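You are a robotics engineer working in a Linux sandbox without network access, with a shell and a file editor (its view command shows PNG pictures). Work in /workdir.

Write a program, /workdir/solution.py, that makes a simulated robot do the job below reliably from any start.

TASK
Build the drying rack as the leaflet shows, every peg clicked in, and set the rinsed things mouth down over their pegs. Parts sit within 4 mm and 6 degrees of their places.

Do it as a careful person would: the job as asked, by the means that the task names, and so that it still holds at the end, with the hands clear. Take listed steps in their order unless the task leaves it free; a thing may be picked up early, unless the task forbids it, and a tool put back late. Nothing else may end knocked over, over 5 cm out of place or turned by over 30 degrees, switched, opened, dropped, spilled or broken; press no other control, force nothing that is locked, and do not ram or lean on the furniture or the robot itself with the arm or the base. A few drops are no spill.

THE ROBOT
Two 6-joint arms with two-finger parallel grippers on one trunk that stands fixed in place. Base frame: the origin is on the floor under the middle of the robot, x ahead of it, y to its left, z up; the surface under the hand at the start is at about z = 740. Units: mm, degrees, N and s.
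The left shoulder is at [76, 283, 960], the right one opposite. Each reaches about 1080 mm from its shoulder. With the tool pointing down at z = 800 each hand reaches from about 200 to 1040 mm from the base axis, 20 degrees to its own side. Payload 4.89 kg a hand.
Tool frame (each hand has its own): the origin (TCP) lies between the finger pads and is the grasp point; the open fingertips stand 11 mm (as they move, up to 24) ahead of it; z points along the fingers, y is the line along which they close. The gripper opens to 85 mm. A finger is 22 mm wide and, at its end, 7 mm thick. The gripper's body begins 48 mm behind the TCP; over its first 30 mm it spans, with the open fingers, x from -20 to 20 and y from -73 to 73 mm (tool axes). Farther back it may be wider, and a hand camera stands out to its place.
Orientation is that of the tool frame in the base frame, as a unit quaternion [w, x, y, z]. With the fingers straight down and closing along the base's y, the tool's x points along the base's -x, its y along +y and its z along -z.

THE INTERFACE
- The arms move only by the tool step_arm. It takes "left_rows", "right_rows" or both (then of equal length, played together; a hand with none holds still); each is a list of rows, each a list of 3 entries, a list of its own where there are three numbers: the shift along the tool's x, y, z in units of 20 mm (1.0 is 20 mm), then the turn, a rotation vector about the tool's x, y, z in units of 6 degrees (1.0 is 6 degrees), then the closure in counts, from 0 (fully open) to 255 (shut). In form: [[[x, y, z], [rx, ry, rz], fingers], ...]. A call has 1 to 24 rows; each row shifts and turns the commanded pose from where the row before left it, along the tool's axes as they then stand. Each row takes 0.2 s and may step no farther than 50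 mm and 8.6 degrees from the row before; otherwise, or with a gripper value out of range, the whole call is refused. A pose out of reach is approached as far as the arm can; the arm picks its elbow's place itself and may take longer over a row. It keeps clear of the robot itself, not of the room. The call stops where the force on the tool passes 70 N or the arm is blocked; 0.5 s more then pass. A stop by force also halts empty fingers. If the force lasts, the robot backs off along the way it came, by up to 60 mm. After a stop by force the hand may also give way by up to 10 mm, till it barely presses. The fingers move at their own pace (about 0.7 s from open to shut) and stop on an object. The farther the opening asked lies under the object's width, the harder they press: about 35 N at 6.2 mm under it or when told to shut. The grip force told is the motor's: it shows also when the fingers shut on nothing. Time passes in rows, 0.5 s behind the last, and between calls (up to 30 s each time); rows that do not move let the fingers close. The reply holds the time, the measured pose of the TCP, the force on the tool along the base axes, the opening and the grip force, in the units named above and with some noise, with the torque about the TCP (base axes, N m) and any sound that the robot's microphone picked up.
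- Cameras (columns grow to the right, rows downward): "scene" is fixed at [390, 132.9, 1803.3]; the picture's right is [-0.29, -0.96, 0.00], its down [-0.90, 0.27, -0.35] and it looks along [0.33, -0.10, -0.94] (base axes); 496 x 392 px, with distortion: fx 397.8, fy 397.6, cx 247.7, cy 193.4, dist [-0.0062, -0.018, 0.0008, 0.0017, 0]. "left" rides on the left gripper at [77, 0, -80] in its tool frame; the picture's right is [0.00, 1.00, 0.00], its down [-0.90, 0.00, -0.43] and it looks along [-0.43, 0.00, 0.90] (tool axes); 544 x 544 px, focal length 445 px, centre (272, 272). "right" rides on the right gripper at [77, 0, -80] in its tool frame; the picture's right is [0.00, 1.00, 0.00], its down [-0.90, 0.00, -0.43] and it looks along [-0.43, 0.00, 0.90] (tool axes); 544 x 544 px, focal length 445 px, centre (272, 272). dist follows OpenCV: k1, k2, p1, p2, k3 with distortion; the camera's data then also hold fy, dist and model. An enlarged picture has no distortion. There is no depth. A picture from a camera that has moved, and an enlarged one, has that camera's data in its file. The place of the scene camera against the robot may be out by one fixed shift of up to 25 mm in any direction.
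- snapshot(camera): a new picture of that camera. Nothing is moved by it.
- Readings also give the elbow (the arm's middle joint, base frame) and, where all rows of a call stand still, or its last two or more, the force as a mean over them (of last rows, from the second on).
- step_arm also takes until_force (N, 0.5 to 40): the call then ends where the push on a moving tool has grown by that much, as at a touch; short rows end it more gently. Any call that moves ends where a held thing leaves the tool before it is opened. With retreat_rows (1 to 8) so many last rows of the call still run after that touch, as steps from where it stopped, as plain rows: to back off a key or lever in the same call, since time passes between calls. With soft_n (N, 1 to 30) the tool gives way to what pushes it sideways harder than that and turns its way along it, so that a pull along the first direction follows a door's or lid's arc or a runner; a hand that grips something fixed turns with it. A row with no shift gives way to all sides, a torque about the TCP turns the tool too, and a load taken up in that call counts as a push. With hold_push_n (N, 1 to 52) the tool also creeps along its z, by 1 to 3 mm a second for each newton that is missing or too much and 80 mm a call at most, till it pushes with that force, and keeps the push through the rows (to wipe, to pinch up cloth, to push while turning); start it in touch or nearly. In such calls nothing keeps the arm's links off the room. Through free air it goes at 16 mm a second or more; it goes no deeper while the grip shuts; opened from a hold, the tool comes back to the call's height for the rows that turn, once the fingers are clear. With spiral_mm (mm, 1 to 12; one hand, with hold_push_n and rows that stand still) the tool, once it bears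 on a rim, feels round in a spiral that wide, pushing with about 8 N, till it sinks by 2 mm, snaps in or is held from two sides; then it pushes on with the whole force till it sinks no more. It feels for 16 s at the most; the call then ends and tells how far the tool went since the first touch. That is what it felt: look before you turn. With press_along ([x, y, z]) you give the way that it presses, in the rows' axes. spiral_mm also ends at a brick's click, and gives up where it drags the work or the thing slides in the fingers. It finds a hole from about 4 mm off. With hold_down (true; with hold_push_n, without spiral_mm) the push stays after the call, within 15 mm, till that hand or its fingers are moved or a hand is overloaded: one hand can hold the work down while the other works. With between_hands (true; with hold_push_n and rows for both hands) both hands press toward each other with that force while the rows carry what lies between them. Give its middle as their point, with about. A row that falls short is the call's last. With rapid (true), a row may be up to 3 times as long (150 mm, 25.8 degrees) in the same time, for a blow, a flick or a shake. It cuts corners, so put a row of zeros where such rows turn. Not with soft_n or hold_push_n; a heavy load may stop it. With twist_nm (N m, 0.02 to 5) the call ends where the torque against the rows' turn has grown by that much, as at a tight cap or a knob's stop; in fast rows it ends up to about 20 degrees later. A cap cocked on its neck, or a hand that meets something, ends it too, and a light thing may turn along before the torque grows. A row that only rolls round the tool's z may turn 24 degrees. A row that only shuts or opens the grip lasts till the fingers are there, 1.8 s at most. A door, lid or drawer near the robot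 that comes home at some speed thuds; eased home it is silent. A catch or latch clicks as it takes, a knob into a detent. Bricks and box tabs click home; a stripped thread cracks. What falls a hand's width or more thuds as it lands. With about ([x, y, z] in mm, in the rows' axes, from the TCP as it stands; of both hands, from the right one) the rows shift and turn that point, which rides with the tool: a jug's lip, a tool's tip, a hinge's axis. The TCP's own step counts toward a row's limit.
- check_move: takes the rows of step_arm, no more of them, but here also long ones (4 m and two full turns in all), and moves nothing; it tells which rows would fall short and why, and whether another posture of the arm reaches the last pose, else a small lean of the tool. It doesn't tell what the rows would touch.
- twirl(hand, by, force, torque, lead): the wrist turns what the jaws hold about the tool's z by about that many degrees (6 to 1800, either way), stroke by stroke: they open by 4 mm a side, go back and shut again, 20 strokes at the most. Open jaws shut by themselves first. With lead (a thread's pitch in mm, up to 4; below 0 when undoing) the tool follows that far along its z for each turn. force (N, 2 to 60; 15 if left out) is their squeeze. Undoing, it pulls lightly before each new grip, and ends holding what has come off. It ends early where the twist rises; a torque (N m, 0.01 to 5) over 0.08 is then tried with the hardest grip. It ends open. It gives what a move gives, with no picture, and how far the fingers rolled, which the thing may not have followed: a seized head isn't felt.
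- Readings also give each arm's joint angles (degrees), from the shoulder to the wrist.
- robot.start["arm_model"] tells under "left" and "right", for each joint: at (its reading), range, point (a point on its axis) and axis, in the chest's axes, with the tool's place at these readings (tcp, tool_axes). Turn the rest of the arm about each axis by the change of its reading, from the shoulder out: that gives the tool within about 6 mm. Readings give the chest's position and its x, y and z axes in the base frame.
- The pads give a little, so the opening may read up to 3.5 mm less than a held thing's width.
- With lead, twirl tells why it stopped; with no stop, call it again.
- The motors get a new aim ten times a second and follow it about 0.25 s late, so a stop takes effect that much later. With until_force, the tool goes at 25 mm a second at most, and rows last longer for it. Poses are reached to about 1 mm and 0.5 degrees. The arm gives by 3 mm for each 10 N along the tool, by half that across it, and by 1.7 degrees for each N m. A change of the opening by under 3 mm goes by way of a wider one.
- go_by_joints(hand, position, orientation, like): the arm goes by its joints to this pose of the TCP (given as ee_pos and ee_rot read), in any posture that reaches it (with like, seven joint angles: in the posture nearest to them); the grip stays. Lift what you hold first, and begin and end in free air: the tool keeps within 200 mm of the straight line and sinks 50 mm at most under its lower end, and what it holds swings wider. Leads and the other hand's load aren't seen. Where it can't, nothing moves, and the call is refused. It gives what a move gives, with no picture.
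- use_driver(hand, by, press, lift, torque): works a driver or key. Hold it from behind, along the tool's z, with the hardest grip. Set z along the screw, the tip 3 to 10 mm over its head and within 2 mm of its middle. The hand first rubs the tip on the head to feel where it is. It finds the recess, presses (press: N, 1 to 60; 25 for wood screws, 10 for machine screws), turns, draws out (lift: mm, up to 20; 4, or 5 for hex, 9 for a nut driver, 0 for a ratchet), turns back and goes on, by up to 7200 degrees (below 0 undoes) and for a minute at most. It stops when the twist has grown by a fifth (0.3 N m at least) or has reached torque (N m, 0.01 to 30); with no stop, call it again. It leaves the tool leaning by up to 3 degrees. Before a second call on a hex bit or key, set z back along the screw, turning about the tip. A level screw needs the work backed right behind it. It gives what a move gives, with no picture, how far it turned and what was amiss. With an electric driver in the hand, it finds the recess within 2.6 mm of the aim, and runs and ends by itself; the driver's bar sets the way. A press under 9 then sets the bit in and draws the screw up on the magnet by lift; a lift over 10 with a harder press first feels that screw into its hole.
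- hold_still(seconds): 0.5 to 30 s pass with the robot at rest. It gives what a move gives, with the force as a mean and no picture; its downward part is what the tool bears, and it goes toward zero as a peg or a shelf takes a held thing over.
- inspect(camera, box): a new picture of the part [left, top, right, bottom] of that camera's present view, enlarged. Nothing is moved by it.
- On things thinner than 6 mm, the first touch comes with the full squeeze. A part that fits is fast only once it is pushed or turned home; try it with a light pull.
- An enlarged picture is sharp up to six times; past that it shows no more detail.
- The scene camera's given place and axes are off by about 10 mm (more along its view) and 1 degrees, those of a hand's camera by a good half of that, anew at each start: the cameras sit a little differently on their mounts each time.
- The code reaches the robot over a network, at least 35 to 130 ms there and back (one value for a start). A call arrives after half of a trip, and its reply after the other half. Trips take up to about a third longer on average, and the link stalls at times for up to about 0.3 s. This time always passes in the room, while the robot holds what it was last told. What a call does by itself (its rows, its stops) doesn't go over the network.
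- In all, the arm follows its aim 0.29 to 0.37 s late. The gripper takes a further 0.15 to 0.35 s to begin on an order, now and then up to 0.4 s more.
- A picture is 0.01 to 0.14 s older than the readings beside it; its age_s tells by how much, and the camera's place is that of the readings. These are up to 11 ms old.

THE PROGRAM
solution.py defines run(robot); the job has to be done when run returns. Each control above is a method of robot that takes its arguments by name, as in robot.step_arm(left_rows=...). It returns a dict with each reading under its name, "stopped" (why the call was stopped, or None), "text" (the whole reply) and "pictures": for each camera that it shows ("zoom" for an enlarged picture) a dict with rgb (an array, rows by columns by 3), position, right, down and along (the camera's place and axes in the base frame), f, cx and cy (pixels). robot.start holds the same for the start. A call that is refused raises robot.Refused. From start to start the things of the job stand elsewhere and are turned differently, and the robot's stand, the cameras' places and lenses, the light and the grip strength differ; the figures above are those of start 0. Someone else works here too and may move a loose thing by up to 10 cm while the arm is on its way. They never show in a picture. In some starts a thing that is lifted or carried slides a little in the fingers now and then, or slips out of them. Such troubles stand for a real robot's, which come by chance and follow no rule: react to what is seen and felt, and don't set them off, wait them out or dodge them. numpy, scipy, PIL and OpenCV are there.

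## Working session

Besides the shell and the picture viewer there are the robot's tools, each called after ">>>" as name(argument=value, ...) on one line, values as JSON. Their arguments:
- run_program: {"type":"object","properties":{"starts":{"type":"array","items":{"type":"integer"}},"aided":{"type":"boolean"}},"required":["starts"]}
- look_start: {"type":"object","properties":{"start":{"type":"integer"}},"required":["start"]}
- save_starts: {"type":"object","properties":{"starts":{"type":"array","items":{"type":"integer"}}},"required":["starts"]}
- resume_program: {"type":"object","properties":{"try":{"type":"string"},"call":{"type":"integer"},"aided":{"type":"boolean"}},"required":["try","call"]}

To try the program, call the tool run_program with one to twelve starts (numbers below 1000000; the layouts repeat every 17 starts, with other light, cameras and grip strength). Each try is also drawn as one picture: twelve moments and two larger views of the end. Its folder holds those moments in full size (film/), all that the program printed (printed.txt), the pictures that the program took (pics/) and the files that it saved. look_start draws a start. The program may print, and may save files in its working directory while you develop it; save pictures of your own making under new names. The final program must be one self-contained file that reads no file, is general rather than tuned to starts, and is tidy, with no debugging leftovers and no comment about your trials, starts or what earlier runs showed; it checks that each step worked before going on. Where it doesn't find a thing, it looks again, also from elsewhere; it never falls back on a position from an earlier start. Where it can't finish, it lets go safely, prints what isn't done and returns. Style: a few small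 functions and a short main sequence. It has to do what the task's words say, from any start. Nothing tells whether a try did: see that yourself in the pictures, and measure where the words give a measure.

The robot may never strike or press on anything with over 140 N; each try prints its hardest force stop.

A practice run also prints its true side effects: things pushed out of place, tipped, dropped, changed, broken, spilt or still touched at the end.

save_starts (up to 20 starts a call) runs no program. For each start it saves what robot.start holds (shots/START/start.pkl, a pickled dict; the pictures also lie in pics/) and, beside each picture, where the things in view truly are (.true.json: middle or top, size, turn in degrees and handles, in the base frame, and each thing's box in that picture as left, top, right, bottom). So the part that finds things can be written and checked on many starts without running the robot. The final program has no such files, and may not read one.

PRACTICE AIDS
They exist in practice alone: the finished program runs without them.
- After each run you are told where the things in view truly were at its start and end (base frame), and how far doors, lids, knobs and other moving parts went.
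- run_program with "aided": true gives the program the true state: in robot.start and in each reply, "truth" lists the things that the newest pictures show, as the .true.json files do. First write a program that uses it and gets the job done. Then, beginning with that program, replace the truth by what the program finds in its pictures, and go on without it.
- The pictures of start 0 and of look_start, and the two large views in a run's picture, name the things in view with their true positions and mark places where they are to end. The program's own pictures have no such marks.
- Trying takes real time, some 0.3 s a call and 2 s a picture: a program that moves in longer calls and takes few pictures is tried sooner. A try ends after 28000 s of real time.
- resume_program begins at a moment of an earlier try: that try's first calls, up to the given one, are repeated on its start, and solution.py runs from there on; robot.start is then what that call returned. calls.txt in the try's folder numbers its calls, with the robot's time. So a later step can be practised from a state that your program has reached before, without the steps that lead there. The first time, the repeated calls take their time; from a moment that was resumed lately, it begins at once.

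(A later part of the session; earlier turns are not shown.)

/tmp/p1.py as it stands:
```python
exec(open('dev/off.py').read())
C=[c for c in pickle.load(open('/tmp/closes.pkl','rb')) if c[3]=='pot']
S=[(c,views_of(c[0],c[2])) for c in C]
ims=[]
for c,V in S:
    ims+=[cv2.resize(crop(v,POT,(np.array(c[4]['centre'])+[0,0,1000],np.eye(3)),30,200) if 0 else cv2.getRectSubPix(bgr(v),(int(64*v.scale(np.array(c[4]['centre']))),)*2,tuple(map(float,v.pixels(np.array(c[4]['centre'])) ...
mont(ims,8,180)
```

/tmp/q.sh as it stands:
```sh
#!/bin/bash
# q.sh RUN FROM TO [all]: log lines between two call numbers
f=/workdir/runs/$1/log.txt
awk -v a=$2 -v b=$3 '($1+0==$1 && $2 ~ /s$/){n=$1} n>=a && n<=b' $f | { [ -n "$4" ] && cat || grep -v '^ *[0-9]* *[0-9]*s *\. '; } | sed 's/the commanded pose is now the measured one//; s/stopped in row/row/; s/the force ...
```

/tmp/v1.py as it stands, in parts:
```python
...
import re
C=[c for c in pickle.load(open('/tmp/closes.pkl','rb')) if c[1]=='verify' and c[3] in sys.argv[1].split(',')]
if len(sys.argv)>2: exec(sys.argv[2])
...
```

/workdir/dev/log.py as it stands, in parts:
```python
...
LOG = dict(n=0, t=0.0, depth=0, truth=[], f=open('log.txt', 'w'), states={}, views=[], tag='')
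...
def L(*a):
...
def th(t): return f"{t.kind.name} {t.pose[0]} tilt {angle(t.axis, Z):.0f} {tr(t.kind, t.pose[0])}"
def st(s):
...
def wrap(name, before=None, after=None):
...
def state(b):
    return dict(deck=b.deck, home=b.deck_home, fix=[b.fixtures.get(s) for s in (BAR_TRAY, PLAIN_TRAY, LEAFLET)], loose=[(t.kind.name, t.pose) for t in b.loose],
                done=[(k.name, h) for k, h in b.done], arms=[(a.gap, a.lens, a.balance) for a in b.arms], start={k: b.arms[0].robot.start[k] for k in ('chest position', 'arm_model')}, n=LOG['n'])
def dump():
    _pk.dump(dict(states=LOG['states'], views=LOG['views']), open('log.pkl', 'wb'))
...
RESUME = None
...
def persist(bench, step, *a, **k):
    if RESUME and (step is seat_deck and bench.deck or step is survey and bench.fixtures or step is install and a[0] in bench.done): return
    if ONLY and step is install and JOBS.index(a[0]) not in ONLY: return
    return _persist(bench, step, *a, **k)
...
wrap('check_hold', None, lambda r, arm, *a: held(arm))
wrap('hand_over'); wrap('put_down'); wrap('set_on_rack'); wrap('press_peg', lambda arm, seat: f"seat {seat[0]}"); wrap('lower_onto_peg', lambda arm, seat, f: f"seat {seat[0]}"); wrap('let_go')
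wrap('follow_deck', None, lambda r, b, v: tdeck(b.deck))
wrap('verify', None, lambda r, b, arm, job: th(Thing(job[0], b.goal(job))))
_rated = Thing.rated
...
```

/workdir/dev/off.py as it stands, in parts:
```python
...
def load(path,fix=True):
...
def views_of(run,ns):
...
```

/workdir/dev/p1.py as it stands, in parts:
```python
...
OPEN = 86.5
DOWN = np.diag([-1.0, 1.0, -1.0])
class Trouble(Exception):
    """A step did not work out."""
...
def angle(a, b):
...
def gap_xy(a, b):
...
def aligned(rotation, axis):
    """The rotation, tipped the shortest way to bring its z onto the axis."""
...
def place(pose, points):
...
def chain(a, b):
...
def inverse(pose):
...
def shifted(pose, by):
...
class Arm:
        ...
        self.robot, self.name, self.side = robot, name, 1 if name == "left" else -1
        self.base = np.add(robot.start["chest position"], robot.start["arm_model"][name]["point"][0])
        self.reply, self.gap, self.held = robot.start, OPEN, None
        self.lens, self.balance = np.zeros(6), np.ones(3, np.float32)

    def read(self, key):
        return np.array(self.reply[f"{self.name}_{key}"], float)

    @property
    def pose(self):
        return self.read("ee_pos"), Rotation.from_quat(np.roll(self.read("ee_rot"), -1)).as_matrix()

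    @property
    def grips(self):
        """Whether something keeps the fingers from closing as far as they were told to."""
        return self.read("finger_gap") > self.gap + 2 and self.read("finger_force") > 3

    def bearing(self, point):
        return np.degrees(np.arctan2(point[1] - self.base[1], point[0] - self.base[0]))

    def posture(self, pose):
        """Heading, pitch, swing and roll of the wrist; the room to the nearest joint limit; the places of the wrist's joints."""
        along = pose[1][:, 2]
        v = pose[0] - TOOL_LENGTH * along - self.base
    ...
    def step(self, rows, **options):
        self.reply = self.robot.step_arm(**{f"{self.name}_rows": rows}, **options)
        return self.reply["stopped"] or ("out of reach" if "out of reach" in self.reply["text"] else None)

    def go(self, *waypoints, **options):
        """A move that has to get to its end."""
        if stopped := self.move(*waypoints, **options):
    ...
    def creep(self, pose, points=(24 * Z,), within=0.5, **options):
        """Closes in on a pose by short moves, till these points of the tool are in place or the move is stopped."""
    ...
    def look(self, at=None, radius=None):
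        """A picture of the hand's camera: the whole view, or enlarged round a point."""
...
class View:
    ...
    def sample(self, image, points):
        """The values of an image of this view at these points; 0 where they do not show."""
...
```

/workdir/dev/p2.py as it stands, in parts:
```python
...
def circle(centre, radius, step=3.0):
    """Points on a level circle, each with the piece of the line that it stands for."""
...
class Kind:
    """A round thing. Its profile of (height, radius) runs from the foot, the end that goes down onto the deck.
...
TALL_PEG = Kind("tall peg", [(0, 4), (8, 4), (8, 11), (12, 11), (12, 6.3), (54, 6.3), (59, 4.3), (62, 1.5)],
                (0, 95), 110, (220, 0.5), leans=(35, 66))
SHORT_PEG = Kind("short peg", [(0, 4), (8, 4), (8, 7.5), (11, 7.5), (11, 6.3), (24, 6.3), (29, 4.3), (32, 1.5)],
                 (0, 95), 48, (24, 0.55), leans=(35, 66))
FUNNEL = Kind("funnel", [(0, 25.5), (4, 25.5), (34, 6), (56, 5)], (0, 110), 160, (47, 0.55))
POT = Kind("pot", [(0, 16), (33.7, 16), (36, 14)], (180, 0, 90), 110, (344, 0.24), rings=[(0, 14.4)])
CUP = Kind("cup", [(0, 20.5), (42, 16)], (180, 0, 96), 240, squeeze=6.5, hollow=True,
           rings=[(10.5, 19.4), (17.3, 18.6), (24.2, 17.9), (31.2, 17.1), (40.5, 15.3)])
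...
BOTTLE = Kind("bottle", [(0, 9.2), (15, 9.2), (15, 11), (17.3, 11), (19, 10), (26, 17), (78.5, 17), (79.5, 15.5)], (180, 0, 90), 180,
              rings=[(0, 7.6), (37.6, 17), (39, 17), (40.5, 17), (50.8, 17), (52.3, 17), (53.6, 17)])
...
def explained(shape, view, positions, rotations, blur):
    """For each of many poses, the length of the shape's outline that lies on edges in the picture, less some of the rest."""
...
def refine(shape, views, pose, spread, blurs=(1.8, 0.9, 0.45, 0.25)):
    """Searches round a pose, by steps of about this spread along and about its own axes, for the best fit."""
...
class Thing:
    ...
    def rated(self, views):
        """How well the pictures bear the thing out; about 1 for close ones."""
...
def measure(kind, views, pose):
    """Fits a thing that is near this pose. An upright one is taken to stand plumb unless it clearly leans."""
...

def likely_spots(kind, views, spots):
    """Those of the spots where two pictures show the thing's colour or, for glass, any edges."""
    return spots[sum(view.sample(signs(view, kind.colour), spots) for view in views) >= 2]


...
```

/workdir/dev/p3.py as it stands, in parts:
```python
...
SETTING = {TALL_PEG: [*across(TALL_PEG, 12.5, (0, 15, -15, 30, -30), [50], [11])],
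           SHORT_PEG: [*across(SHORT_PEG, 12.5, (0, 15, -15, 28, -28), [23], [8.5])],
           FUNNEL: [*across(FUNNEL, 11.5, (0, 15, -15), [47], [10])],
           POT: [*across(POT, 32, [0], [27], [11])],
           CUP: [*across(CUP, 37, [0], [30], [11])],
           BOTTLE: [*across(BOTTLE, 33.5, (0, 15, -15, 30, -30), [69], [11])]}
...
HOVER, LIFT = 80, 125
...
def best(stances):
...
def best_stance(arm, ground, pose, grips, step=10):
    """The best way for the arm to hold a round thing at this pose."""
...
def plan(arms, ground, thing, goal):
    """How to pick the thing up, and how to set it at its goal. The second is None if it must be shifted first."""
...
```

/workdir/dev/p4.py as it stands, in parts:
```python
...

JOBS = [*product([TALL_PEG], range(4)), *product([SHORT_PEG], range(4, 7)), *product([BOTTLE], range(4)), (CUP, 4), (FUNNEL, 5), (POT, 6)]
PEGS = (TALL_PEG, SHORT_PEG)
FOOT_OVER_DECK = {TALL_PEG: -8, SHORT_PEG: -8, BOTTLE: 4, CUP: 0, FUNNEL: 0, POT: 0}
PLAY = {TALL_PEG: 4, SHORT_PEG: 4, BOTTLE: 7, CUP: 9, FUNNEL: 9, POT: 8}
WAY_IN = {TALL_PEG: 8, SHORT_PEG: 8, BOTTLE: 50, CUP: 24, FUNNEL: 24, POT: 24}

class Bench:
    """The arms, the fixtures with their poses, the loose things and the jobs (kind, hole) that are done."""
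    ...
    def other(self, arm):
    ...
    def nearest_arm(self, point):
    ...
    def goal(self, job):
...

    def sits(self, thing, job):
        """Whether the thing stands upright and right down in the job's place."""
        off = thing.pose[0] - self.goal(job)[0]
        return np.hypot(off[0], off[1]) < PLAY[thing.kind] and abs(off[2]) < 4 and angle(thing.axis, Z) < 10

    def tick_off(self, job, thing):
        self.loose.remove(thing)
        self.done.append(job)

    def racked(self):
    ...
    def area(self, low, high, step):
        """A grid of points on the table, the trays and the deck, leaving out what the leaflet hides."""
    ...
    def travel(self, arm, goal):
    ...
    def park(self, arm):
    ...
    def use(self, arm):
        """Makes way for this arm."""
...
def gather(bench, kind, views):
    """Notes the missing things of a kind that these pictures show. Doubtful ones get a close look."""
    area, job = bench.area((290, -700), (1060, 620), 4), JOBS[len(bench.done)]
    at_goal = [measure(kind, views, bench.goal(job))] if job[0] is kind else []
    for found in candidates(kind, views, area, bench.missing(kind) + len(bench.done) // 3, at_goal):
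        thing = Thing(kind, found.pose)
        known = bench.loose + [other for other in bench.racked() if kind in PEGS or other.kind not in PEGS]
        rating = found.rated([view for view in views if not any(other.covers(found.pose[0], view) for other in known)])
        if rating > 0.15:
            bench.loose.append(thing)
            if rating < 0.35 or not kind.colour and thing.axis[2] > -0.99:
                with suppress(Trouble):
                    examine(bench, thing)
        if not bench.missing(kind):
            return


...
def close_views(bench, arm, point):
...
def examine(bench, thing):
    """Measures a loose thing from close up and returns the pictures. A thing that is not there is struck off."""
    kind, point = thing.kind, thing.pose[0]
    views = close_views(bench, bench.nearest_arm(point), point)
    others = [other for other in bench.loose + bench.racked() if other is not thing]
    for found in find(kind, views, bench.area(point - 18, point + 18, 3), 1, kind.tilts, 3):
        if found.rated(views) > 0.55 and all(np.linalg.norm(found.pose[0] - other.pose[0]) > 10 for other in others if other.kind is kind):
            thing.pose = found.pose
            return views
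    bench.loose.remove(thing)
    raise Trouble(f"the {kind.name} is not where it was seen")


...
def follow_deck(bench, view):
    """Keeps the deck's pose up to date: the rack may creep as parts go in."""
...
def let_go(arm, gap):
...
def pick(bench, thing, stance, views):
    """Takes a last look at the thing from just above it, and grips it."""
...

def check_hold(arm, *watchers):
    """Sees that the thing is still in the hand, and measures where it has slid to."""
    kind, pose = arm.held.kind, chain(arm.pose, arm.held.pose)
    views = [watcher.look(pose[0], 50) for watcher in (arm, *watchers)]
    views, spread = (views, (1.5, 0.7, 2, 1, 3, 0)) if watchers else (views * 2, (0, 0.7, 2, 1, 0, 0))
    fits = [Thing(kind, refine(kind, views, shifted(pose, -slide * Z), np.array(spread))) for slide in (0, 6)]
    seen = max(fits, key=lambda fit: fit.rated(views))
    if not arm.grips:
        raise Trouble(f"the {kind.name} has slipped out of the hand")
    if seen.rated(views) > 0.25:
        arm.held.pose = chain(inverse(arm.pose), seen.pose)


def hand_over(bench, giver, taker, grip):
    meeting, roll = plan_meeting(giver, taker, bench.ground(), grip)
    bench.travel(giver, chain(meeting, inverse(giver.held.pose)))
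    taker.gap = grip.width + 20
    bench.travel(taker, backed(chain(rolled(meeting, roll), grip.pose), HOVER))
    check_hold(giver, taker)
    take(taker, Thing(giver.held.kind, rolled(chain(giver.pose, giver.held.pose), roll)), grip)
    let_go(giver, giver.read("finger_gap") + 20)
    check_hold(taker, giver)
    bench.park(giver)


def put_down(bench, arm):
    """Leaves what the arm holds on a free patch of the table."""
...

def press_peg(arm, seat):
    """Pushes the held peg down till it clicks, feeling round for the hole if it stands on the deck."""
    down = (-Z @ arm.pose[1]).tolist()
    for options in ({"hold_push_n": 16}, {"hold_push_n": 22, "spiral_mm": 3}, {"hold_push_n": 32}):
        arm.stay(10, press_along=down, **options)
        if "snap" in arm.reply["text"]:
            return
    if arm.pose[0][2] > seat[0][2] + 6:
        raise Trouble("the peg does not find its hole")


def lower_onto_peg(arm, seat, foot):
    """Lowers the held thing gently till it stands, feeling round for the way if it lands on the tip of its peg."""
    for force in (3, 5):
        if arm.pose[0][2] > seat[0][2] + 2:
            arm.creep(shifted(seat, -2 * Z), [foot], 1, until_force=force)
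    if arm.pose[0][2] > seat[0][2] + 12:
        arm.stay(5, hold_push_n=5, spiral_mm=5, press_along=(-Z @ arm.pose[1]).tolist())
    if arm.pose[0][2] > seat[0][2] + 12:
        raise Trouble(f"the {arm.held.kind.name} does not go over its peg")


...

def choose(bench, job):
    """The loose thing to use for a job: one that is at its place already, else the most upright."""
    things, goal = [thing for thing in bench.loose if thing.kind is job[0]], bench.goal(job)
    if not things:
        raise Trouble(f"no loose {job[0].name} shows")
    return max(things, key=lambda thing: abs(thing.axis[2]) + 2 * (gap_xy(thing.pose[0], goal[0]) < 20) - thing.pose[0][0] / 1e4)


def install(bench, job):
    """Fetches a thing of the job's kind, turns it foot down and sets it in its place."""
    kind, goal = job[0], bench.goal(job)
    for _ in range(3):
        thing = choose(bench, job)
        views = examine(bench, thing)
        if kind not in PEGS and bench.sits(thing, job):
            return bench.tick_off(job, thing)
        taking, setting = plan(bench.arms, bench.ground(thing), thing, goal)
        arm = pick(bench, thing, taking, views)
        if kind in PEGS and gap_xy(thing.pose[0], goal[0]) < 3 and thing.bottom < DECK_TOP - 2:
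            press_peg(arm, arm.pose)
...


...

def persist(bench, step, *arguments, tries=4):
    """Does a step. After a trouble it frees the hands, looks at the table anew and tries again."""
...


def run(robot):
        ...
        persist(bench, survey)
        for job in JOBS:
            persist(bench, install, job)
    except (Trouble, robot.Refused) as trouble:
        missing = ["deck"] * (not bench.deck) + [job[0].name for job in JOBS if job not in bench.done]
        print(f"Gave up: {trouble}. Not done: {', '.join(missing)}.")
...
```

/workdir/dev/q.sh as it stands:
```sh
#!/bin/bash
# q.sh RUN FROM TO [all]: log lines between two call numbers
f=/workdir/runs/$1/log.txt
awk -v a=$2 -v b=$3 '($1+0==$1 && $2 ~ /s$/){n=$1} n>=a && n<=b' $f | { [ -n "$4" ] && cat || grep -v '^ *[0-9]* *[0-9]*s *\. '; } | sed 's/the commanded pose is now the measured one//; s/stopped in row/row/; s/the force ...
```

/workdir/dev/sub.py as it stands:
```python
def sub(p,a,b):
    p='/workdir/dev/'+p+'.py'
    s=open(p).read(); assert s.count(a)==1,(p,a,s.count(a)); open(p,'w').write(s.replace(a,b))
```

View /workdir/v/a.png

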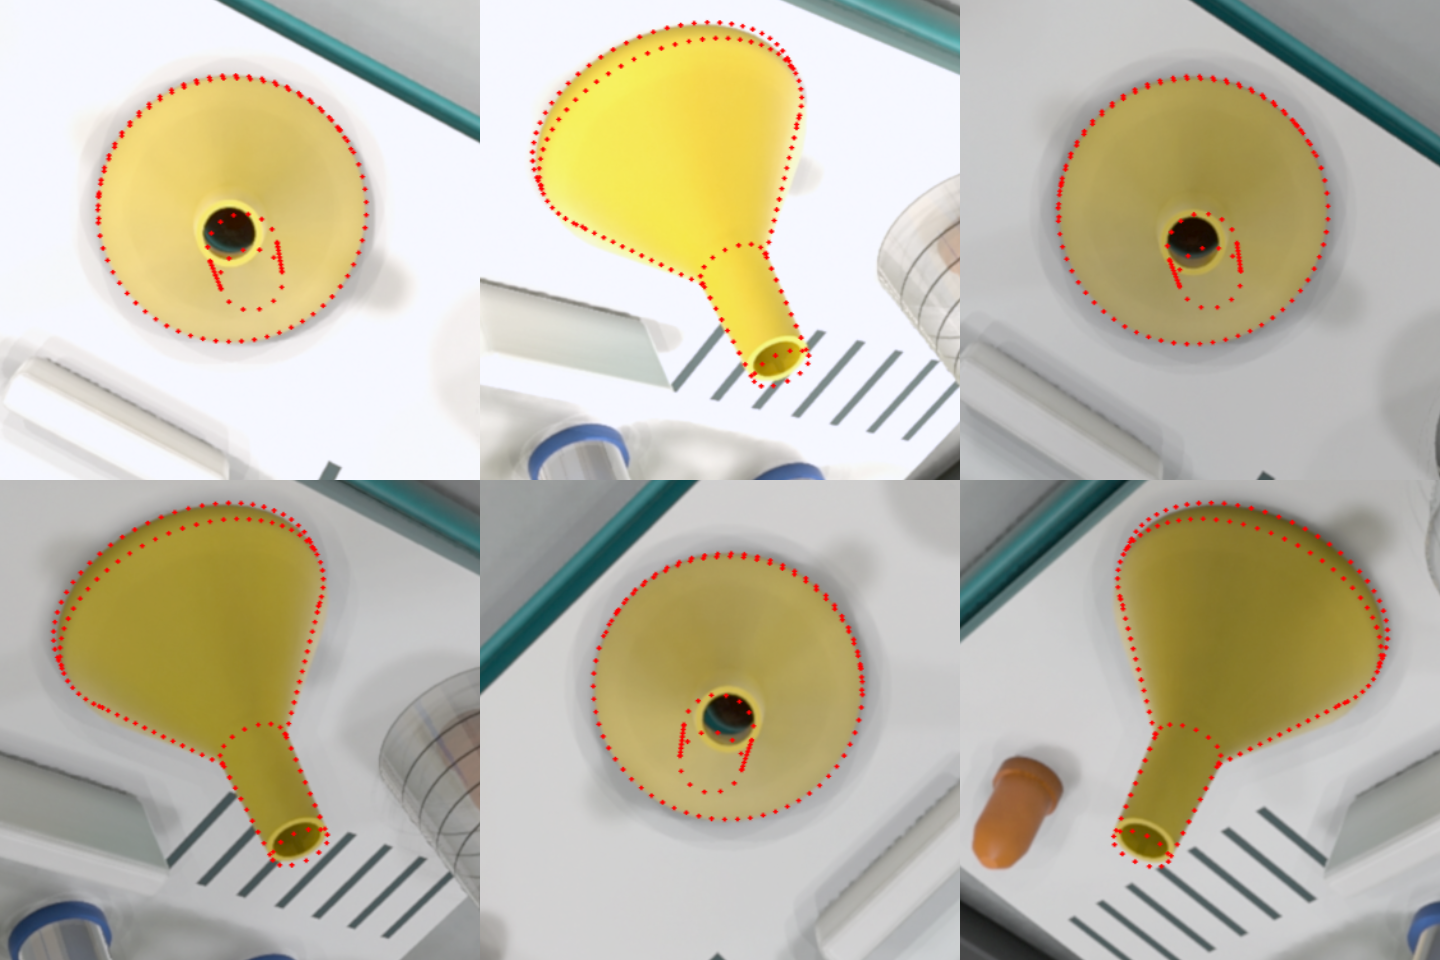

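```bash
cd /workdir; cat > /tmp/f3.py <<'E'
exec(open('dev/off.py').read())
name=sys.argv[1]
C=[c for c in pickle.load(open('/tmp/closes.pkl','rb')) if c[3]==name and c[4]['tilt']<1.5]
C=C[::max(1,len(C)//14)]
S=[(c,views_of(c[0],c[2])) for c in C]
if name=='funnel':
    x=np.array([25.2,4,34,6,5,3.8]); mk=lambda x:Kind("funnel", [(0, x[0]), (x[1], x[0]), (x[2], x[3]), (56, x[4])], (0, 110), 160, (47, 0.55),rings=[(56,x[5])]); st=[.2,1,1,.3,.2,.2]
else:
    x=np.array([7.5,11,6.3,24,29,4.3,1.5]); mk=lambda x:Kind("short peg", [(0, 4), (8, 4), (8, x[0]), (x[1], x[0]), (x[1], x[2]), (x[3], x[2]), (x[4], x[5]), (32, x[6])],(0, 95), 48, (24, 0.55)); st=[.2,.7,.2,1,.7,.4,.5]
K=mk(x)
def poses(K): return [refine(K,V,(np.array(c[4]['centre'],float),np.eye(3)),np.array([.7,.7,0,0,0,0]),(0.45,0.25)) for c,V in S]
def score(K,P): return np.mean([sum(explained(K,v,p[0][None],p[1][None],0.3)[0] for v in V) for (c,V),p in zip(S,P)])
for it in range(3):
    P=poses(mk(x)); b=score(mk(x),P)
    for i in range(len(x)):
        for s in(-1,1):
            y=x.copy(); y[i]+=s*st[i]; v=score(mk(y),P)
            if v>b: b,x=v,y; break
    print(x,b,flush=True)
E
python3 /tmp/f3.py funnel > /tmp/o1.txt & python3 /tmp/f3.py "short peg" > /tmp/o2.txt; wait; cat /tmp/o1.txt /tmp/o2.txt
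```

```text
[25.2  4.  34.   6.3  5.2  4. ] 220.40869
[25.2  4.  33.   6.3  5.2  4. ] 222.60031
[25.2  4.  33.   6.3  5.2  4. ] 222.99667
[ 7.5 11.7  6.3 25.  29.7  4.7  2. ] 56.13564
[ 7.5 12.4  6.1 26.  29.7  4.7  2. ] 63.38804
[ 7.5 12.4  6.1 26.  29.7  4.7  2. ] 63.911964
```

```bash
cd /workdir; python3 - <<'E'
exec(open('dev/sub.py').read())
sub('p2','''[(0, 25.5), (4, 25.5), (34, 6), (56, 5)], (0, 110), 160, (47, 0.55))''','''[(0, 25.1), (4, 25.1), (33.5, 6.3), (56, 5.2)], (0, 110), 160, (47, 0.55), rings=[(56, 4)])''')
sub('p2','''(8, 7.5), (11, 7.5), (11, 6.3), (24, 6.3), (29, 4.3), (32, 1.5)],
                 (0, 95), 48,''','''(8, 7.5), (12, 7.5), (12, 6.2), (26, 6.2), (29.7, 4.7), (32, 2)],
                 (0, 95), 52,''')
E
sed -i 's/ and c\[3\] in sys.argv/ and c[3] in sys.argv/' /tmp/v1.py
python3 /tmp/v1.py funnel | head -6 > /tmp/o1.txt & python3 /tmp/v1.py "short peg" > /tmp/o2.txt; wait; cat /tmp/o1.txt /tmp/o2.txt
```

```text
funnel 15
    xy [0.4 0.5 1.  1.2 1.2]
    z [-0.9 -0.5  0.   0.3  0.7]
    tilt [0.  0.  0.  1.  2.1]
    freexy [0.1 0.6 0.9 1.1 1.5]
    freetilt [0.3 0.4 0.5 1.7 2. ]
short peg 48
    xy [0.1 0.2 0.6 1.1 1.6]
    z [-0.5 -0.4  0.1  0.6  1.1]
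    tilt [-2.  -1.  -1.   0.   0.4]
    freexy [0.1 0.2 0.6 1.1 1.6]
    freetilt [-0.9 -0.8  0.   1.   1.2]
    deckshift [0.1 0.2 0.5 1.  3.9]
    off_old [0.1 0.3 0.6 1.1 1.2]
    off_new [0.1 0.1 0.3 0.9 4.3]
    deck_old [0.1 0.3 0.7 1.3 1.9]
    deck_new [0.3 0.3 0.7 1.3 4.7]
    rated [0.77 0.78 0.82 0.88 0.93]
```

```bash
cd /workdir; grep -n "!!" runs/02[46]_*/log.txt | cut -c6-190 | sed 's/; the commanded.*//; s/log.txt:[0-9]*://' | grep -v "examine the"; grep -c "!! examine the" runs/02[46]_*/log.txt | tr '\n' ' '
```

```text
024_start43/ 304   543s   !! put_down stopped in row 1 (left hand): the held thing left the tool
024_start43/ 700  1287s    !! take the fingers did not close on the thing
024_start43/ 700  1287s   !! pick the fingers did not close on the thing
024_start44/ 276   479s    !! take the fingers did not close on the thing
024_start44/ 276   479s   !! pick the fingers did not close on the thing
024_start47/ 431   829s   !! hand_over there is no free way for the arm
024_start48/ 150   280s   !! set_on_rack stopped in row 15 (left hand): the held thing left the tool
024_start49/ 286   524s   !! put_down stopped in row 19 (left hand): the held thing left the tool
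024_start49/ 510   953s   !! set_on_rack stopped in row 8 (left hand): the held thing left the tool
026_start37/ 664  1173s    !! lower_onto_peg the pot does not go over its peg
026_start37/ 664  1173s   !! set_on_rack the pot does not go over its peg
026_start38/ 297   540s   !! set_on_rack stopped in row 14 (left hand): the held thing left the tool
026_start39/ 540   978s   !! hand_over stopped in row 24 (left hand): the held thing left the tool
026_start39/ 543   982s    !! let_go out of reach
026_start45/  32    55s    !! carry_deck stopped in row 7 (left hand): the held thing left the tool
026_start45/  32    55s   !! seat_deck stopped in row 7 (left hand): the held thing left the tool
026_start45/ 373   671s   !! set_on_rack stopped in row 15 (left hand): the held thing left the tool
026_start45/ 691  1281s    !! take the fingers did not close on the thing
026_start45/ 691  1281s   !! pick the fingers did not close on the thing
026_start51/ 235   450s   !! set_on_rack stopped in row 12 (left hand): the held thing left the tool
026_start51/ 638  1231s   !! set_on_rack stopped in row 10 (right hand): the held thing left the tool
runs/024_start36/log.txt:0 runs/024_start43/log.txt:0 runs/024_start44/log.txt:0 runs/024_start46/log.txt:0 runs/024_start47/log.txt:1 runs/024_start48/log.txt:0 runs/024_start49/log.txt:1 runs/026_start37/log.txt:0 runs/026_start38/log.txt:0 runs/026_start39/log.txt:2 runs/026_start40/log.txt:0 runs/026_start42/log.txt:0 runs/026_start45/log.txt:0 runs/026_start50/log.txt:0 runs/026_start51/log.txt:0 
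```

```bash
cd /workdir; W=210 dev/q.sh 026_start39 533 548 all; echo; W=210 dev/q.sh 024_start47 415 436 all
```

```text
 533   965s      . left 2 {'until_force': 8} [ 399.8 -291.4  793.2] F [-0.6 -0.6 -0.1] gap 58.5
 534   966s      . left 1 {'until_force': 5} [ 397.9 -290.8  786.1] F [-0.4 -0.3 -0.6] gap 58.5
 535   966s      . left 1 {'until_force': 5} [ 398.6 -292.3  786. ] F [ 0.  -0.4 -0.6] gap 58.5
 536   967s      . left 1 {'until_force': 5} [ 398.7 -292.3  786. ] F [ 0.2 -0.3  0.8] gap 58.5
 537   968s      . left 1 {'until_force': 5} [ 398.7 -292.3  786.1] F [ 0.  -0.5  0. ] gap 58.5
 538   970s      . left 1 {} [ 398.  -290.9  786.4] F [-0.9  0.1  0.9] gap 38.7
 538   970s    = left held [ 0.6  0.  25.2] ax [ 0.   0.  57.3] cup [ 397.2 -290.4  761.2] tilt 179 err [ 0.2 -0.4  0.2] ttilt 0 gap 38.7 cpu 0.0
 539   972s    . left 4 {} [ 397.6 -290.4  817. ] F [-0.9 -0.5  0.5] gap 38.7
 539   972s  hand_over 
 540   978s     > left {} [531.2  32.2 994.9] F [0.3 0.3 0.5] gap 34.8 | heard: thud row 24 (left hand): the held thing left the tool; 
 540   978s   !! hand_over row 24 (left hand): the held thing left the tool; 
 540   978s  free_hands 
 540   978s   let_go 
 541   980s      . left 1 {} [531.2  32.2 994.9] F [-0.7  0.  -0.2] gap 48.9
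 542   981s      . left 3 {} [542.2  36.3 993.9] F [ 0.4  0.8 -0.1] gap 48.9
 543   982s      > left {} [597.2  58.3 989.5] F [ 0.2 -0.3 -0.4] gap 48.9 | left hand out of reach, approached as far as the arm can: row 3 (row 3: joint 3 at its end (1 is at the shoulder); short by 9.0 mm an
 543   982s    !! let_go out of reach
 544   988s     . left 24 {} [ 458.5  454.1 1038.4] F [-0.2  0.1 -0.5] gap 84.7
 545   990s     . left 6 {} [ 428.6  538.8 1050.2] F [0.5 0.3 0. ] gap 84.7
 545   990s  survey 
 546   994s     . right 17 {} [ 412.4 -120.5 1059. ] F [-0.2  0.8 -0.6] gap 85.3
 548   996s     . right 7 {} [ 385.1 -274.9 1060.7] F [0.2 0.1 0.1] gap 85.3

 415   791s      rated 0.99 bottle [657.5 100.4 803.1] tilt 0 err [-0.5 -0.6 -0.9] ttilt 179
 415   791s   = bottle [659.   99.9 803.8] tilt 0 err [ 1.  -1.1 -0.2] ttilt 179 cpu 0.9
 415   791s persist install ('bottle', 1)
 415   791s  examine bottle [ 467.  -302.3  780.2]
 416   795s     . right 14 {} [ 443.8 -405.9  937.7] F [0.3 0.5 0. ] gap 85.1
 418   801s     . right 24 {} [ 405.6 -286.3  932.5] F [-0.5  0.5  0.8] gap 85.1
 419   804s     . right 12 {} [ 387.7 -228.7  931. ] F [-0.3  0.1 -0.5] gap 85.1
 420   804s      rated 1.05 bottle [ 467.1 -302.3  779.4] tilt 180 err [ 0.1 -0.3 -0.6] ttilt 0
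 420   804s   = bottle [ 467.1 -302.3  779.4] tilt 180 err [ 0.1 -0.3 -0.6] ttilt 0 rated 1.05 cpu 1.9
 420   804s  plan 
 420   804s   = left w15 at [ 467.1 -302.3  801.3] tilt 0 gap 51.5 cost 0 -> right w17 at [658.6  39.9 845.1] tilt 0 gap 51.5 cost 0 cpu 0.8
 420   804s  pick 
 421   812s     . right 24 {} [ 431.2 -528.6 1044.5] F [-0.1 -0.7 -0.8] gap 85.1
 422   813s     . right 2 {} [ 433.1 -541.4 1049. ] F [-0.5  0.7  0.2] gap 85.1
 423   818s     . left 22 {} [ 465.5 -301.2  882.7] F [-0.1 -0.6 -0.2] gap 51.3
 424   818s      rated 0.69 bottle [ 467.2 -302.3  779.4] tilt 180 err [ 0.2 -0.3 -0.6] ttilt 0
 424   818s   take bottle [ 467.2 -302.3  779.4] tilt 180 err [ 0.2 -0.3 -0.6] ttilt 0
 425   823s      . left 2 {'until_force': 8} [ 467.3 -303.6  810. ] F [0.1 0.8 0.5] gap 51.3
 426   824s      . left 1 {'until_force': 5} [ 466.  -302.9  801.8] F [0.6 0.7 0.5] gap 51.3
 427   825s      . left 1 {'until_force': 5} [ 467.3 -301.5  800.8] F [ 0.   1.1 -0.2] gap 51.3
 428   826s      . left 1 {'until_force': 5} [ 467.3 -302.9  800. ] F [0.4 0.4 0.2] gap 51.3
 429   826s      . left 1 {'until_force': 5} [ 467.3 -302.8  801.1] F [-0.1 -0.1 -0.2] gap 51.3
 430   828s      . left 1 {} [ 467.3 -302.8  801.1] F [0.5 0.5 0.1] gap 33.3
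 430   828s    = left held [ 0.5  0.  21.7] ax [ 0.   0.  57.3] bottle [ 467.  -302.4  779.4] tilt 180 err [-0.  -0.4 -0.6] ttilt 0 gap 33.3 cpu 0.0
 431   829s    . left 4 {} [ 467.  -301.8  831.4] F [ 0.6 -0.2 -0.9] gap 33.3
 431   829s  hand_over 
 431   829s   !! hand_over there is no free way for the arm
 431   829s  free_hands 
 431   829s   put_down 
 432   834s      . left 15 {} [422.8  99.9 830.8] F [ 1.2 -1.4  0.2] gap 33.3
 433   836s      . left 1 {'until_force': 2.5} [422.   99.5 822. ] F [-0.5 -0.8 -0.1] gap 33.3
 434   837s      . left 1 {'until_force': 2.5} [421.8 101.  813.2] F [-0.2 -0.4 -1.3] gap 33.3
 435   838s      . left 1 {'until_force': 2.5} [419.4 100.4 804. ] F [ 0.4 -0.3  0.2] gap 33.3
 436   839s      > left {'until_force': 2.5} [420.6  98.5 801. ] F [ 0.2 -0.9  0.6] gap 33.3 | row 1 (left hand): touch; the commanded pose now lies on the row's line, as far along as the tool got
 436   839s    let_go 
```

```bash
cd /workdir; cp -r dev /tmp/dev_ctx5; python3 - <<'E'
exec(open('dev/sub.py').read())
sub('p2','''def likely_spots(''','''def right_way_round(thing, views):
    """The pot's outline is much the same from both ends, but its mouth shows dark inside the rim. Turns it over if need be."""
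    vote = 0
    for view, end in product(views, (-1, 1)):
        if thing.kind is POT and angle(view.pose[0] - thing.pose[0], end * thing.axis) < 65:
            rings = (place(thing.pose, circle(end * POT.length / 2 * Z, radius)[:, :3]) for radius in (9, 15))
            inside, rim = (np.median(view.sample(view.gray, ring)) + 1 for ring in rings)
            vote += end * (inside / rim - 0.82)
    return thing if vote >= 0 else measure(POT, views, chain(thing.pose, (0 * Z, DOWN)))


def likely_spots(''')
sub('p4','''PLAY = {TALL_PEG: 4, SHORT_PEG: 4, BOTTLE: 7, CUP: 9, FUNNEL: 9, POT: 8}
''','''PLAY_MM, PLAY_DEGREES = 4, 6
''')
sub('p4','''    def sits(self, thing, job):
        """Whether the thing stands upright and right down in the job's place."""
        off = thing.pose[0] - self.goal(job)[0]
        return np.hypot(off[0], off[1]) < PLAY[thing.kind] and abs(off[2]) < 4 and angle(thing.axis, Z) < 10

    def tick_off(self, job, thing):
        self.loose.remove(thing)
        self.done.append(job)
''','''    def misfit(self, thing, job):
        """How much of the allowed play the thing uses up in the job's place."""
        return max(np.linalg.norm(thing.pose[0] - self.goal(job)[0]) / PLAY_MM, angle(thing.axis, Z) / PLAY_DEGREES)

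    def open_jobs(self):
        return [job for job in JOBS if job not in self.done]
''')
sub('p4','''    area, job = bench.area((290, -700), (1060, 620), 4), JOBS[len(bench.done)]
''','''    area, job = bench.area((290, -700), (1060, 620), 4), bench.open_jobs()[0]
''')
sub('p4','''            thing.pose = found.pose
            return views''','''            thing.pose = right_way_round(found, views).pose
            return views''')
a=open('dev/p4.py').read()
i=a.index('def check_hold('); j=a.index('def hand_over(')
a=a[:i]+'''def check_hold(arm, *watchers):
    """Sees that the thing is still in the hand, and measures where it has slid to. One picture tells only how far it has sunk."""
    kind, pose = arm.held.kind, chain(arm.pose, arm.held.pose)
    views = [watcher.look(pose[0], 50) for watcher in (arm, *watchers)]
    views, spread = (views, (1, 0.7, 1, 2, 2, 0)) if watchers else (views * 2, (0, 0.7, 1, 1, 0, 0))
    fits = [Thing(kind, refine(kind, views, shifted(pose, -slide * Z), np.array(spread), (0.45, 0.25))) for slide in (0, 3, 6)]
    seen = max(fits, key=lambda fit: fit.rated(views) * (50 - np.linalg.norm(fit.pose[0] - pose[0]) - angle(fit.axis, pose[1][:, 2]) / 2))
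    if not arm.grips:
        raise Trouble(f"the {kind.name} has slipped out of the hand")
    if seen.rated(views) > 0.15:
        arm.held.pose = chain(inverse(arm.pose), seen.pose if watchers else shifted(pose, (seen.pose[0] - pose[0]) * Z))


'''+a[j:]
i=a.index('def lower_onto_peg('); j=a.index('def choose(')
a=a[:i]+'''def lower_onto_peg(arm, seat):
    """Lowers the held thing gently till it stands."""
    for force in (3, 5):
        if arm.pose[0][2] > seat[0][2] + 1:
            arm.creep(shifted(seat, -2 * Z), arm.held.ends, 1, until_force=force)
    if arm.pose[0][2] > seat[0][2] + 12:
        raise Trouble(f"the {arm.held.kind.name} does not go over its peg")


def seat_of(bench, arm, job):
    """The tool's pose at which the held thing is in the job's place."""
    held = chain(arm.pose, arm.held.pose)
    return chain((bench.goal(job)[0], aligned(held[1], Z)), inverse(arm.held.pose))


def bring_home(bench, arm, job, height, gap):
    """Lines the held thing up at this height over its place, brings it down and lets go. Returns it as it should stand."""
    seat = seat_of(bench, arm, job)
    arm.creep(shifted(seat, height * Z), arm.held.ends, 0.4, until_force=4)
    (press_peg if job[0] in PEGS else lower_onto_peg)(arm, seat)
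    let_go(arm, gap)
    bench.loose.append(Thing(job[0], bench.goal(job)))
    return bench.loose[-1]


def set_on_rack(bench, stance, job):
    arm, way_in = stance.arm, WAY_IN[job[0]]
    hover_over_rack(bench, stance)
    check_hold(arm)
    arm.go(shifted(seat_of(bench, arm, job), (way_in + 12) * Z), stride=25)
    return bring_home(bench, arm, job, way_in + 3, stance.gap)


def true_up(bench, thing, job, views):
    """Grips a thing that is nearly in its place and brings it home. A peg is not lifted for this."""
    ground = bench.ground(thing)
    stance = best(best_stance(arm, ground, thing.pose, SETTING[thing.kind]) for arm in bench.arms)
    if not stance.arm or stance.worth == -np.inf:
        raise Trouble(f"there is no room to grip the {thing.kind.name}")
    hover_over_rack(bench, stance)
    arm = pick(bench, thing, stance, views)
    height = thing.pose[0][2] - bench.goal(job)[0][2]
    return bring_home(bench, arm, job, height if thing.kind in PEGS else height + 2.5, stance.gap)


def verify(bench, thing, job):
    """Looks whether the thing sits in the job's place, trues it up if it is a little off, and ticks the job off."""
    for allowed in MISFITS:
        views = close_views(bench, bench.nearest_arm(thing.pose[0]), thing.pose[0])
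        thing.pose = right_way_round(measure(thing.kind, views, thing.pose), views).pose
        misfit = bench.misfit(thing, job) if thing.rated(views) > 0.3 else np.inf
        if misfit < allowed:
            bench.loose.remove(thing)
            bench.done.append(job)
            return
        if misfit > NEARLY or allowed == MISFITS[-1]:
            raise Trouble(f"the {thing.kind.name} does not sit in its place")
        thing = true_up(bench, thing, job, views)


'''+a[j:]
i=a.index('def install('); j=a.index('def persist(')
a=a[:i]+'''def fetch(bench, job):
    """Fetches a thing of the job's kind, turns it foot down and sets it in its place. Returns it."""
    for _ in range(3):
        thing = choose(bench, job)
        views = examine(bench, thing)
        if bench.misfit(thing, job) < NEARLY:
            return true_up(bench, thing, job, views)
        taking, setting = plan(bench.arms, bench.ground(thing), thing, bench.goal(job))
        arm = pick(bench, thing, taking, views)
        arm.go(shifted(arm.pose, 30 * Z), stride=10)
        if setting:
            if setting.arm is not arm:
                hand_over(bench, arm, setting.arm, setting.grip)
            return set_on_rack(bench, setting, job)
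        put_down(bench, arm)
    raise Trouble(f"the {job[0].name} cannot be gripped so that it can be set")


def install(bench, job):
    """Does a job and checks it. One that is done already is checked again."""
    if job in bench.done:
        bench.done.remove(job)
        bench.loose.append(Thing(job[0], bench.goal(job)))
        verify(bench, bench.loose[-1], job)
    else:
        verify(bench, fetch(bench, job), job)


def free_hands(bench):
    """Puts down what is still held, and takes both hands out of the way."""
    keeper = next((arm for arm in bench.arms if arm.held and arm.grips), None)
    for arm in bench.arms:
        if arm is not keeper:
            arm.held, together = None, np.linalg.norm(arm.pose[0] - bench.other(arm).pose[0]) < 200
            if arm.gap < OPEN and (together or arm.pose[1][2, 2] < 0):
                with suppress(Trouble):
                    let_go(arm, min(OPEN, arm.read("finger_gap") + 14))
    if keeper:
        put_down(bench, keeper)
    for arm in bench.arms:
        bench.park(arm)


'''+a[j:]
a=a.replace('''def press_peg(''','''def hover_over_rack(bench, stance):
    bench.travel(bench.use(stance.arm), shifted(stance.pose, LIFT * Z))
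    follow_deck(bench, stance.arm.look())


def press_peg(''')
open('dev/p4.py','w').write(a)
sub('p4','''PLAY_MM, PLAY_DEGREES = 4, 6
''','''PLAY_MM, PLAY_DEGREES = 4, 6
MISFITS, NEARLY = (0.6, 0.7, 0.9), 3
''')
sub('p4','''PEGS = (TALL_PEG, SHORT_PEG)
''','''PEGS = (TALL_PEG, SHORT_PEG)
''')
sub('p4','''        for job in JOBS:
            persist(bench, install, job)
    except (Trouble, robot.Refused) as trouble:
        missing = ["deck"] * (not bench.deck) + [job[0].name for job in JOBS if job not in bench.done]''','''        for job in TALL_ROW + SHORT_ROW + BOTTLES + SHORT_ROW + COVERS + BOTTLES + COVERS:
            persist(bench, install, job)
    except (Trouble, robot.Refused) as trouble:
        missing = ["deck"] * (not bench.deck) + [kind.name for kind, _ in bench.open_jobs()]''')
sub('p4','''JOBS = [*product([TALL_PEG], range(4)), *product([SHORT_PEG], range(4, 7)), *product([BOTTLE], range(4)), (CUP, 4), (FUNNEL, 5), (POT, 6)]
''','''TALL_ROW, SHORT_ROW = [(TALL_PEG, hole) for hole in range(4)], [(SHORT_PEG, hole) for hole in range(4, 7)]
BOTTLES, COVERS = [(BOTTLE, hole) for hole in range(4)], [(CUP, 4), (FUNNEL, 5), (POT, 6)]
JOBS = TALL_ROW + SHORT_ROW + BOTTLES + COVERS
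''')
sub('p2','''    @property
    def skin(self):
        return place(self.pose, self.kind.skin)
''','''    @property
    def skin(self):
        return place(self.pose, self.kind.skin)

    @property
    def ends(self):
        return place(self.pose, [-self.kind.length / 2 * Z, self.kind.length / 2 * Z])
''')
E
sed -n '/^def creep/,/^def stay/p' dev/p1.py; grep -n "nearest_arm" dev/p4.py
```

```text
25:    def nearest_arm(self, point):
142:    views = close_views(bench, bench.nearest_arm(point), point)
368:        views = close_views(bench, bench.nearest_arm(thing.pose[0]), thing.pose[0])
```

```bash
cd /workdir; python3 - <<'E'
exec(open('dev/sub.py').read())
a=open('dev/p4.py').read()
i=a.index('def bring_home('); j=a.index('def verify(')
a=a[:i]+'''def bring_home(bench, arm, job, gap):
    """Brings the held thing down into its place and lets go. Returns it as it should stand."""
    (press_peg if job[0] in PEGS else lower_onto_peg)(arm, seat_of(bench, arm, job))
    let_go(arm, gap)
    bench.loose.append(Thing(job[0], bench.goal(job)))
    return bench.loose[-1]


def set_on_rack(bench, stance, job):
    arm, way_in = stance.arm, WAY_IN[job[0]]
    hover_over_rack(bench, stance)
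    check_hold(arm)
    seat = seat_of(bench, arm, job)
    arm.go(shifted(seat, (way_in + 12) * Z), stride=25)
    arm.creep(shifted(seat, (way_in + 3) * Z), arm.held.ends[:1], 0.4, until_force=4)
    return bring_home(bench, arm, job, stance.gap)


def true_up(bench, thing, job, views):
    """Grips a thing that is nearly in its place, sets it straight and brings it home. A peg is not lifted for this."""
    ground = bench.ground(thing)
    stance = best(best_stance(arm, ground, thing.pose, SETTING[thing.kind]) for arm in bench.arms)
    if stance.worth == -np.inf:
        raise Trouble(f"there is no room to grip the {thing.kind.name}")
    hover_over_rack(bench, stance)
    arm = pick(bench, thing, stance, views)
    height = thing.pose[0][2] - bench.goal(job)[0][2] + (0 if thing.kind in PEGS else 2.5)
    arm.creep(shifted(seat_of(bench, arm, job), height * Z), arm.held.ends[1:], 0.4, until_force=6)
    return bring_home(bench, arm, job, stance.gap)


'''+a[j:]
open('dev/p4.py','w').write(a)
sub('p4','''        views = close_views(bench, bench.nearest_arm(thing.pose[0]), thing.pose[0])
        thing.pose = right''','''        views = close_views(bench, min(bench.arms, key=lambda arm: gap_xy(arm.pose[0], thing.pose[0])), thing.pose[0])
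        thing.pose = right''')
sub('p4','arm.creep(shifted(seat, -2 * Z), arm.held.ends, 1, until_force=force)','arm.creep(shifted(seat, -2 * Z), arm.held.ends[:1], 1, until_force=force)')
sub('p4','def persist(bench, step, *arguments, tries=4):','def persist(bench, step, *arguments, tries=5):')
sub('p1','''        self.reply = self.robot.step_arm(**{f"{self.name}_rows": rows}, **options)
''','''        try:
            self.reply = self.robot.step_arm(**{f"{self.name}_rows": rows}, **options)
        except self.robot.Refused as refusal:
            raise Trouble(refusal) from refusal
''')
sub('log',"wrap('lower_onto_peg', lambda arm, seat, f: f\"seat {seat[0]}\")","wrap('lower_onto_peg', lambda arm, seat: f\"seat {seat[0]}\"); wrap('true_up')")
sub('log',"wrap('verify', None, lambda r, b, arm, job: th(Thing(job[0], b.goal(job))))","""wrap('verify', None, lambda r, b, t, job: th(Thing(job[0], b.goal(job))))
_misfit = Bench.misfit
def misfit(self, t, job):
    m = _misfit(self, t, job)
    if m < 10: L('   misfit', f'{m:.2f}', t.pose[0] - self.goal(job)[0], f'{angle(t.axis, Z):.1f}')
    return m
Bench.misfit = misfit""")
sub('log',"or step is install and a[0] in bench.done): return","or step is install and LOG.setdefault('k', []).append(1) is None and len(LOG['k']) < RESUME.get('k', len(RESUME['done']) + 1)): return\n    if not RESUME and step is install: LOG.setdefault('k', []).append(1)")
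sub('log',"n=LOG['n'])\ndef dump","n=LOG['n'], k=len(LOG.get('k', [])) + (not RESUME or 'went' in LOG))\ndef dump")
E
grep -n "^def persist" -A8 dev/log.py
```

```text
92:def persist(bench, step, *a, **k):
93-    if RESUME and (step is seat_deck and bench.deck or step is survey and bench.fixtures or step is install and LOG.setdefault('k', []).append(1) is None and len(LOG['k']) < RESUME.get('k', len(RESUME['done']) + 1)): return
94-    if not RESUME and step is install: LOG.setdefault('k', []).append(1)
95-    if ONLY and step is install and JOBS.index(a[0]) not in ONLY: return
96-    return _persist(bench, step, *a, **k)
97-wrap('persist', keep)
98-wrap('seat_deck'); wrap('free_hands')
99-wrap('calibrate', None, lambda r, arm, v: f"{arm.name} {len(v)} lens {np.round(arm.lens, 2).tolist()} {tdeck(r)}")
100-wrap('sight_drip_tray', None, lambda r, arm: f"{r and (r[0], round(yaw_of(r), 1))} {[(t['centre'], t['yaw']) for t in LOG['truth'] if t['name'] == 'drip tray']}")
```

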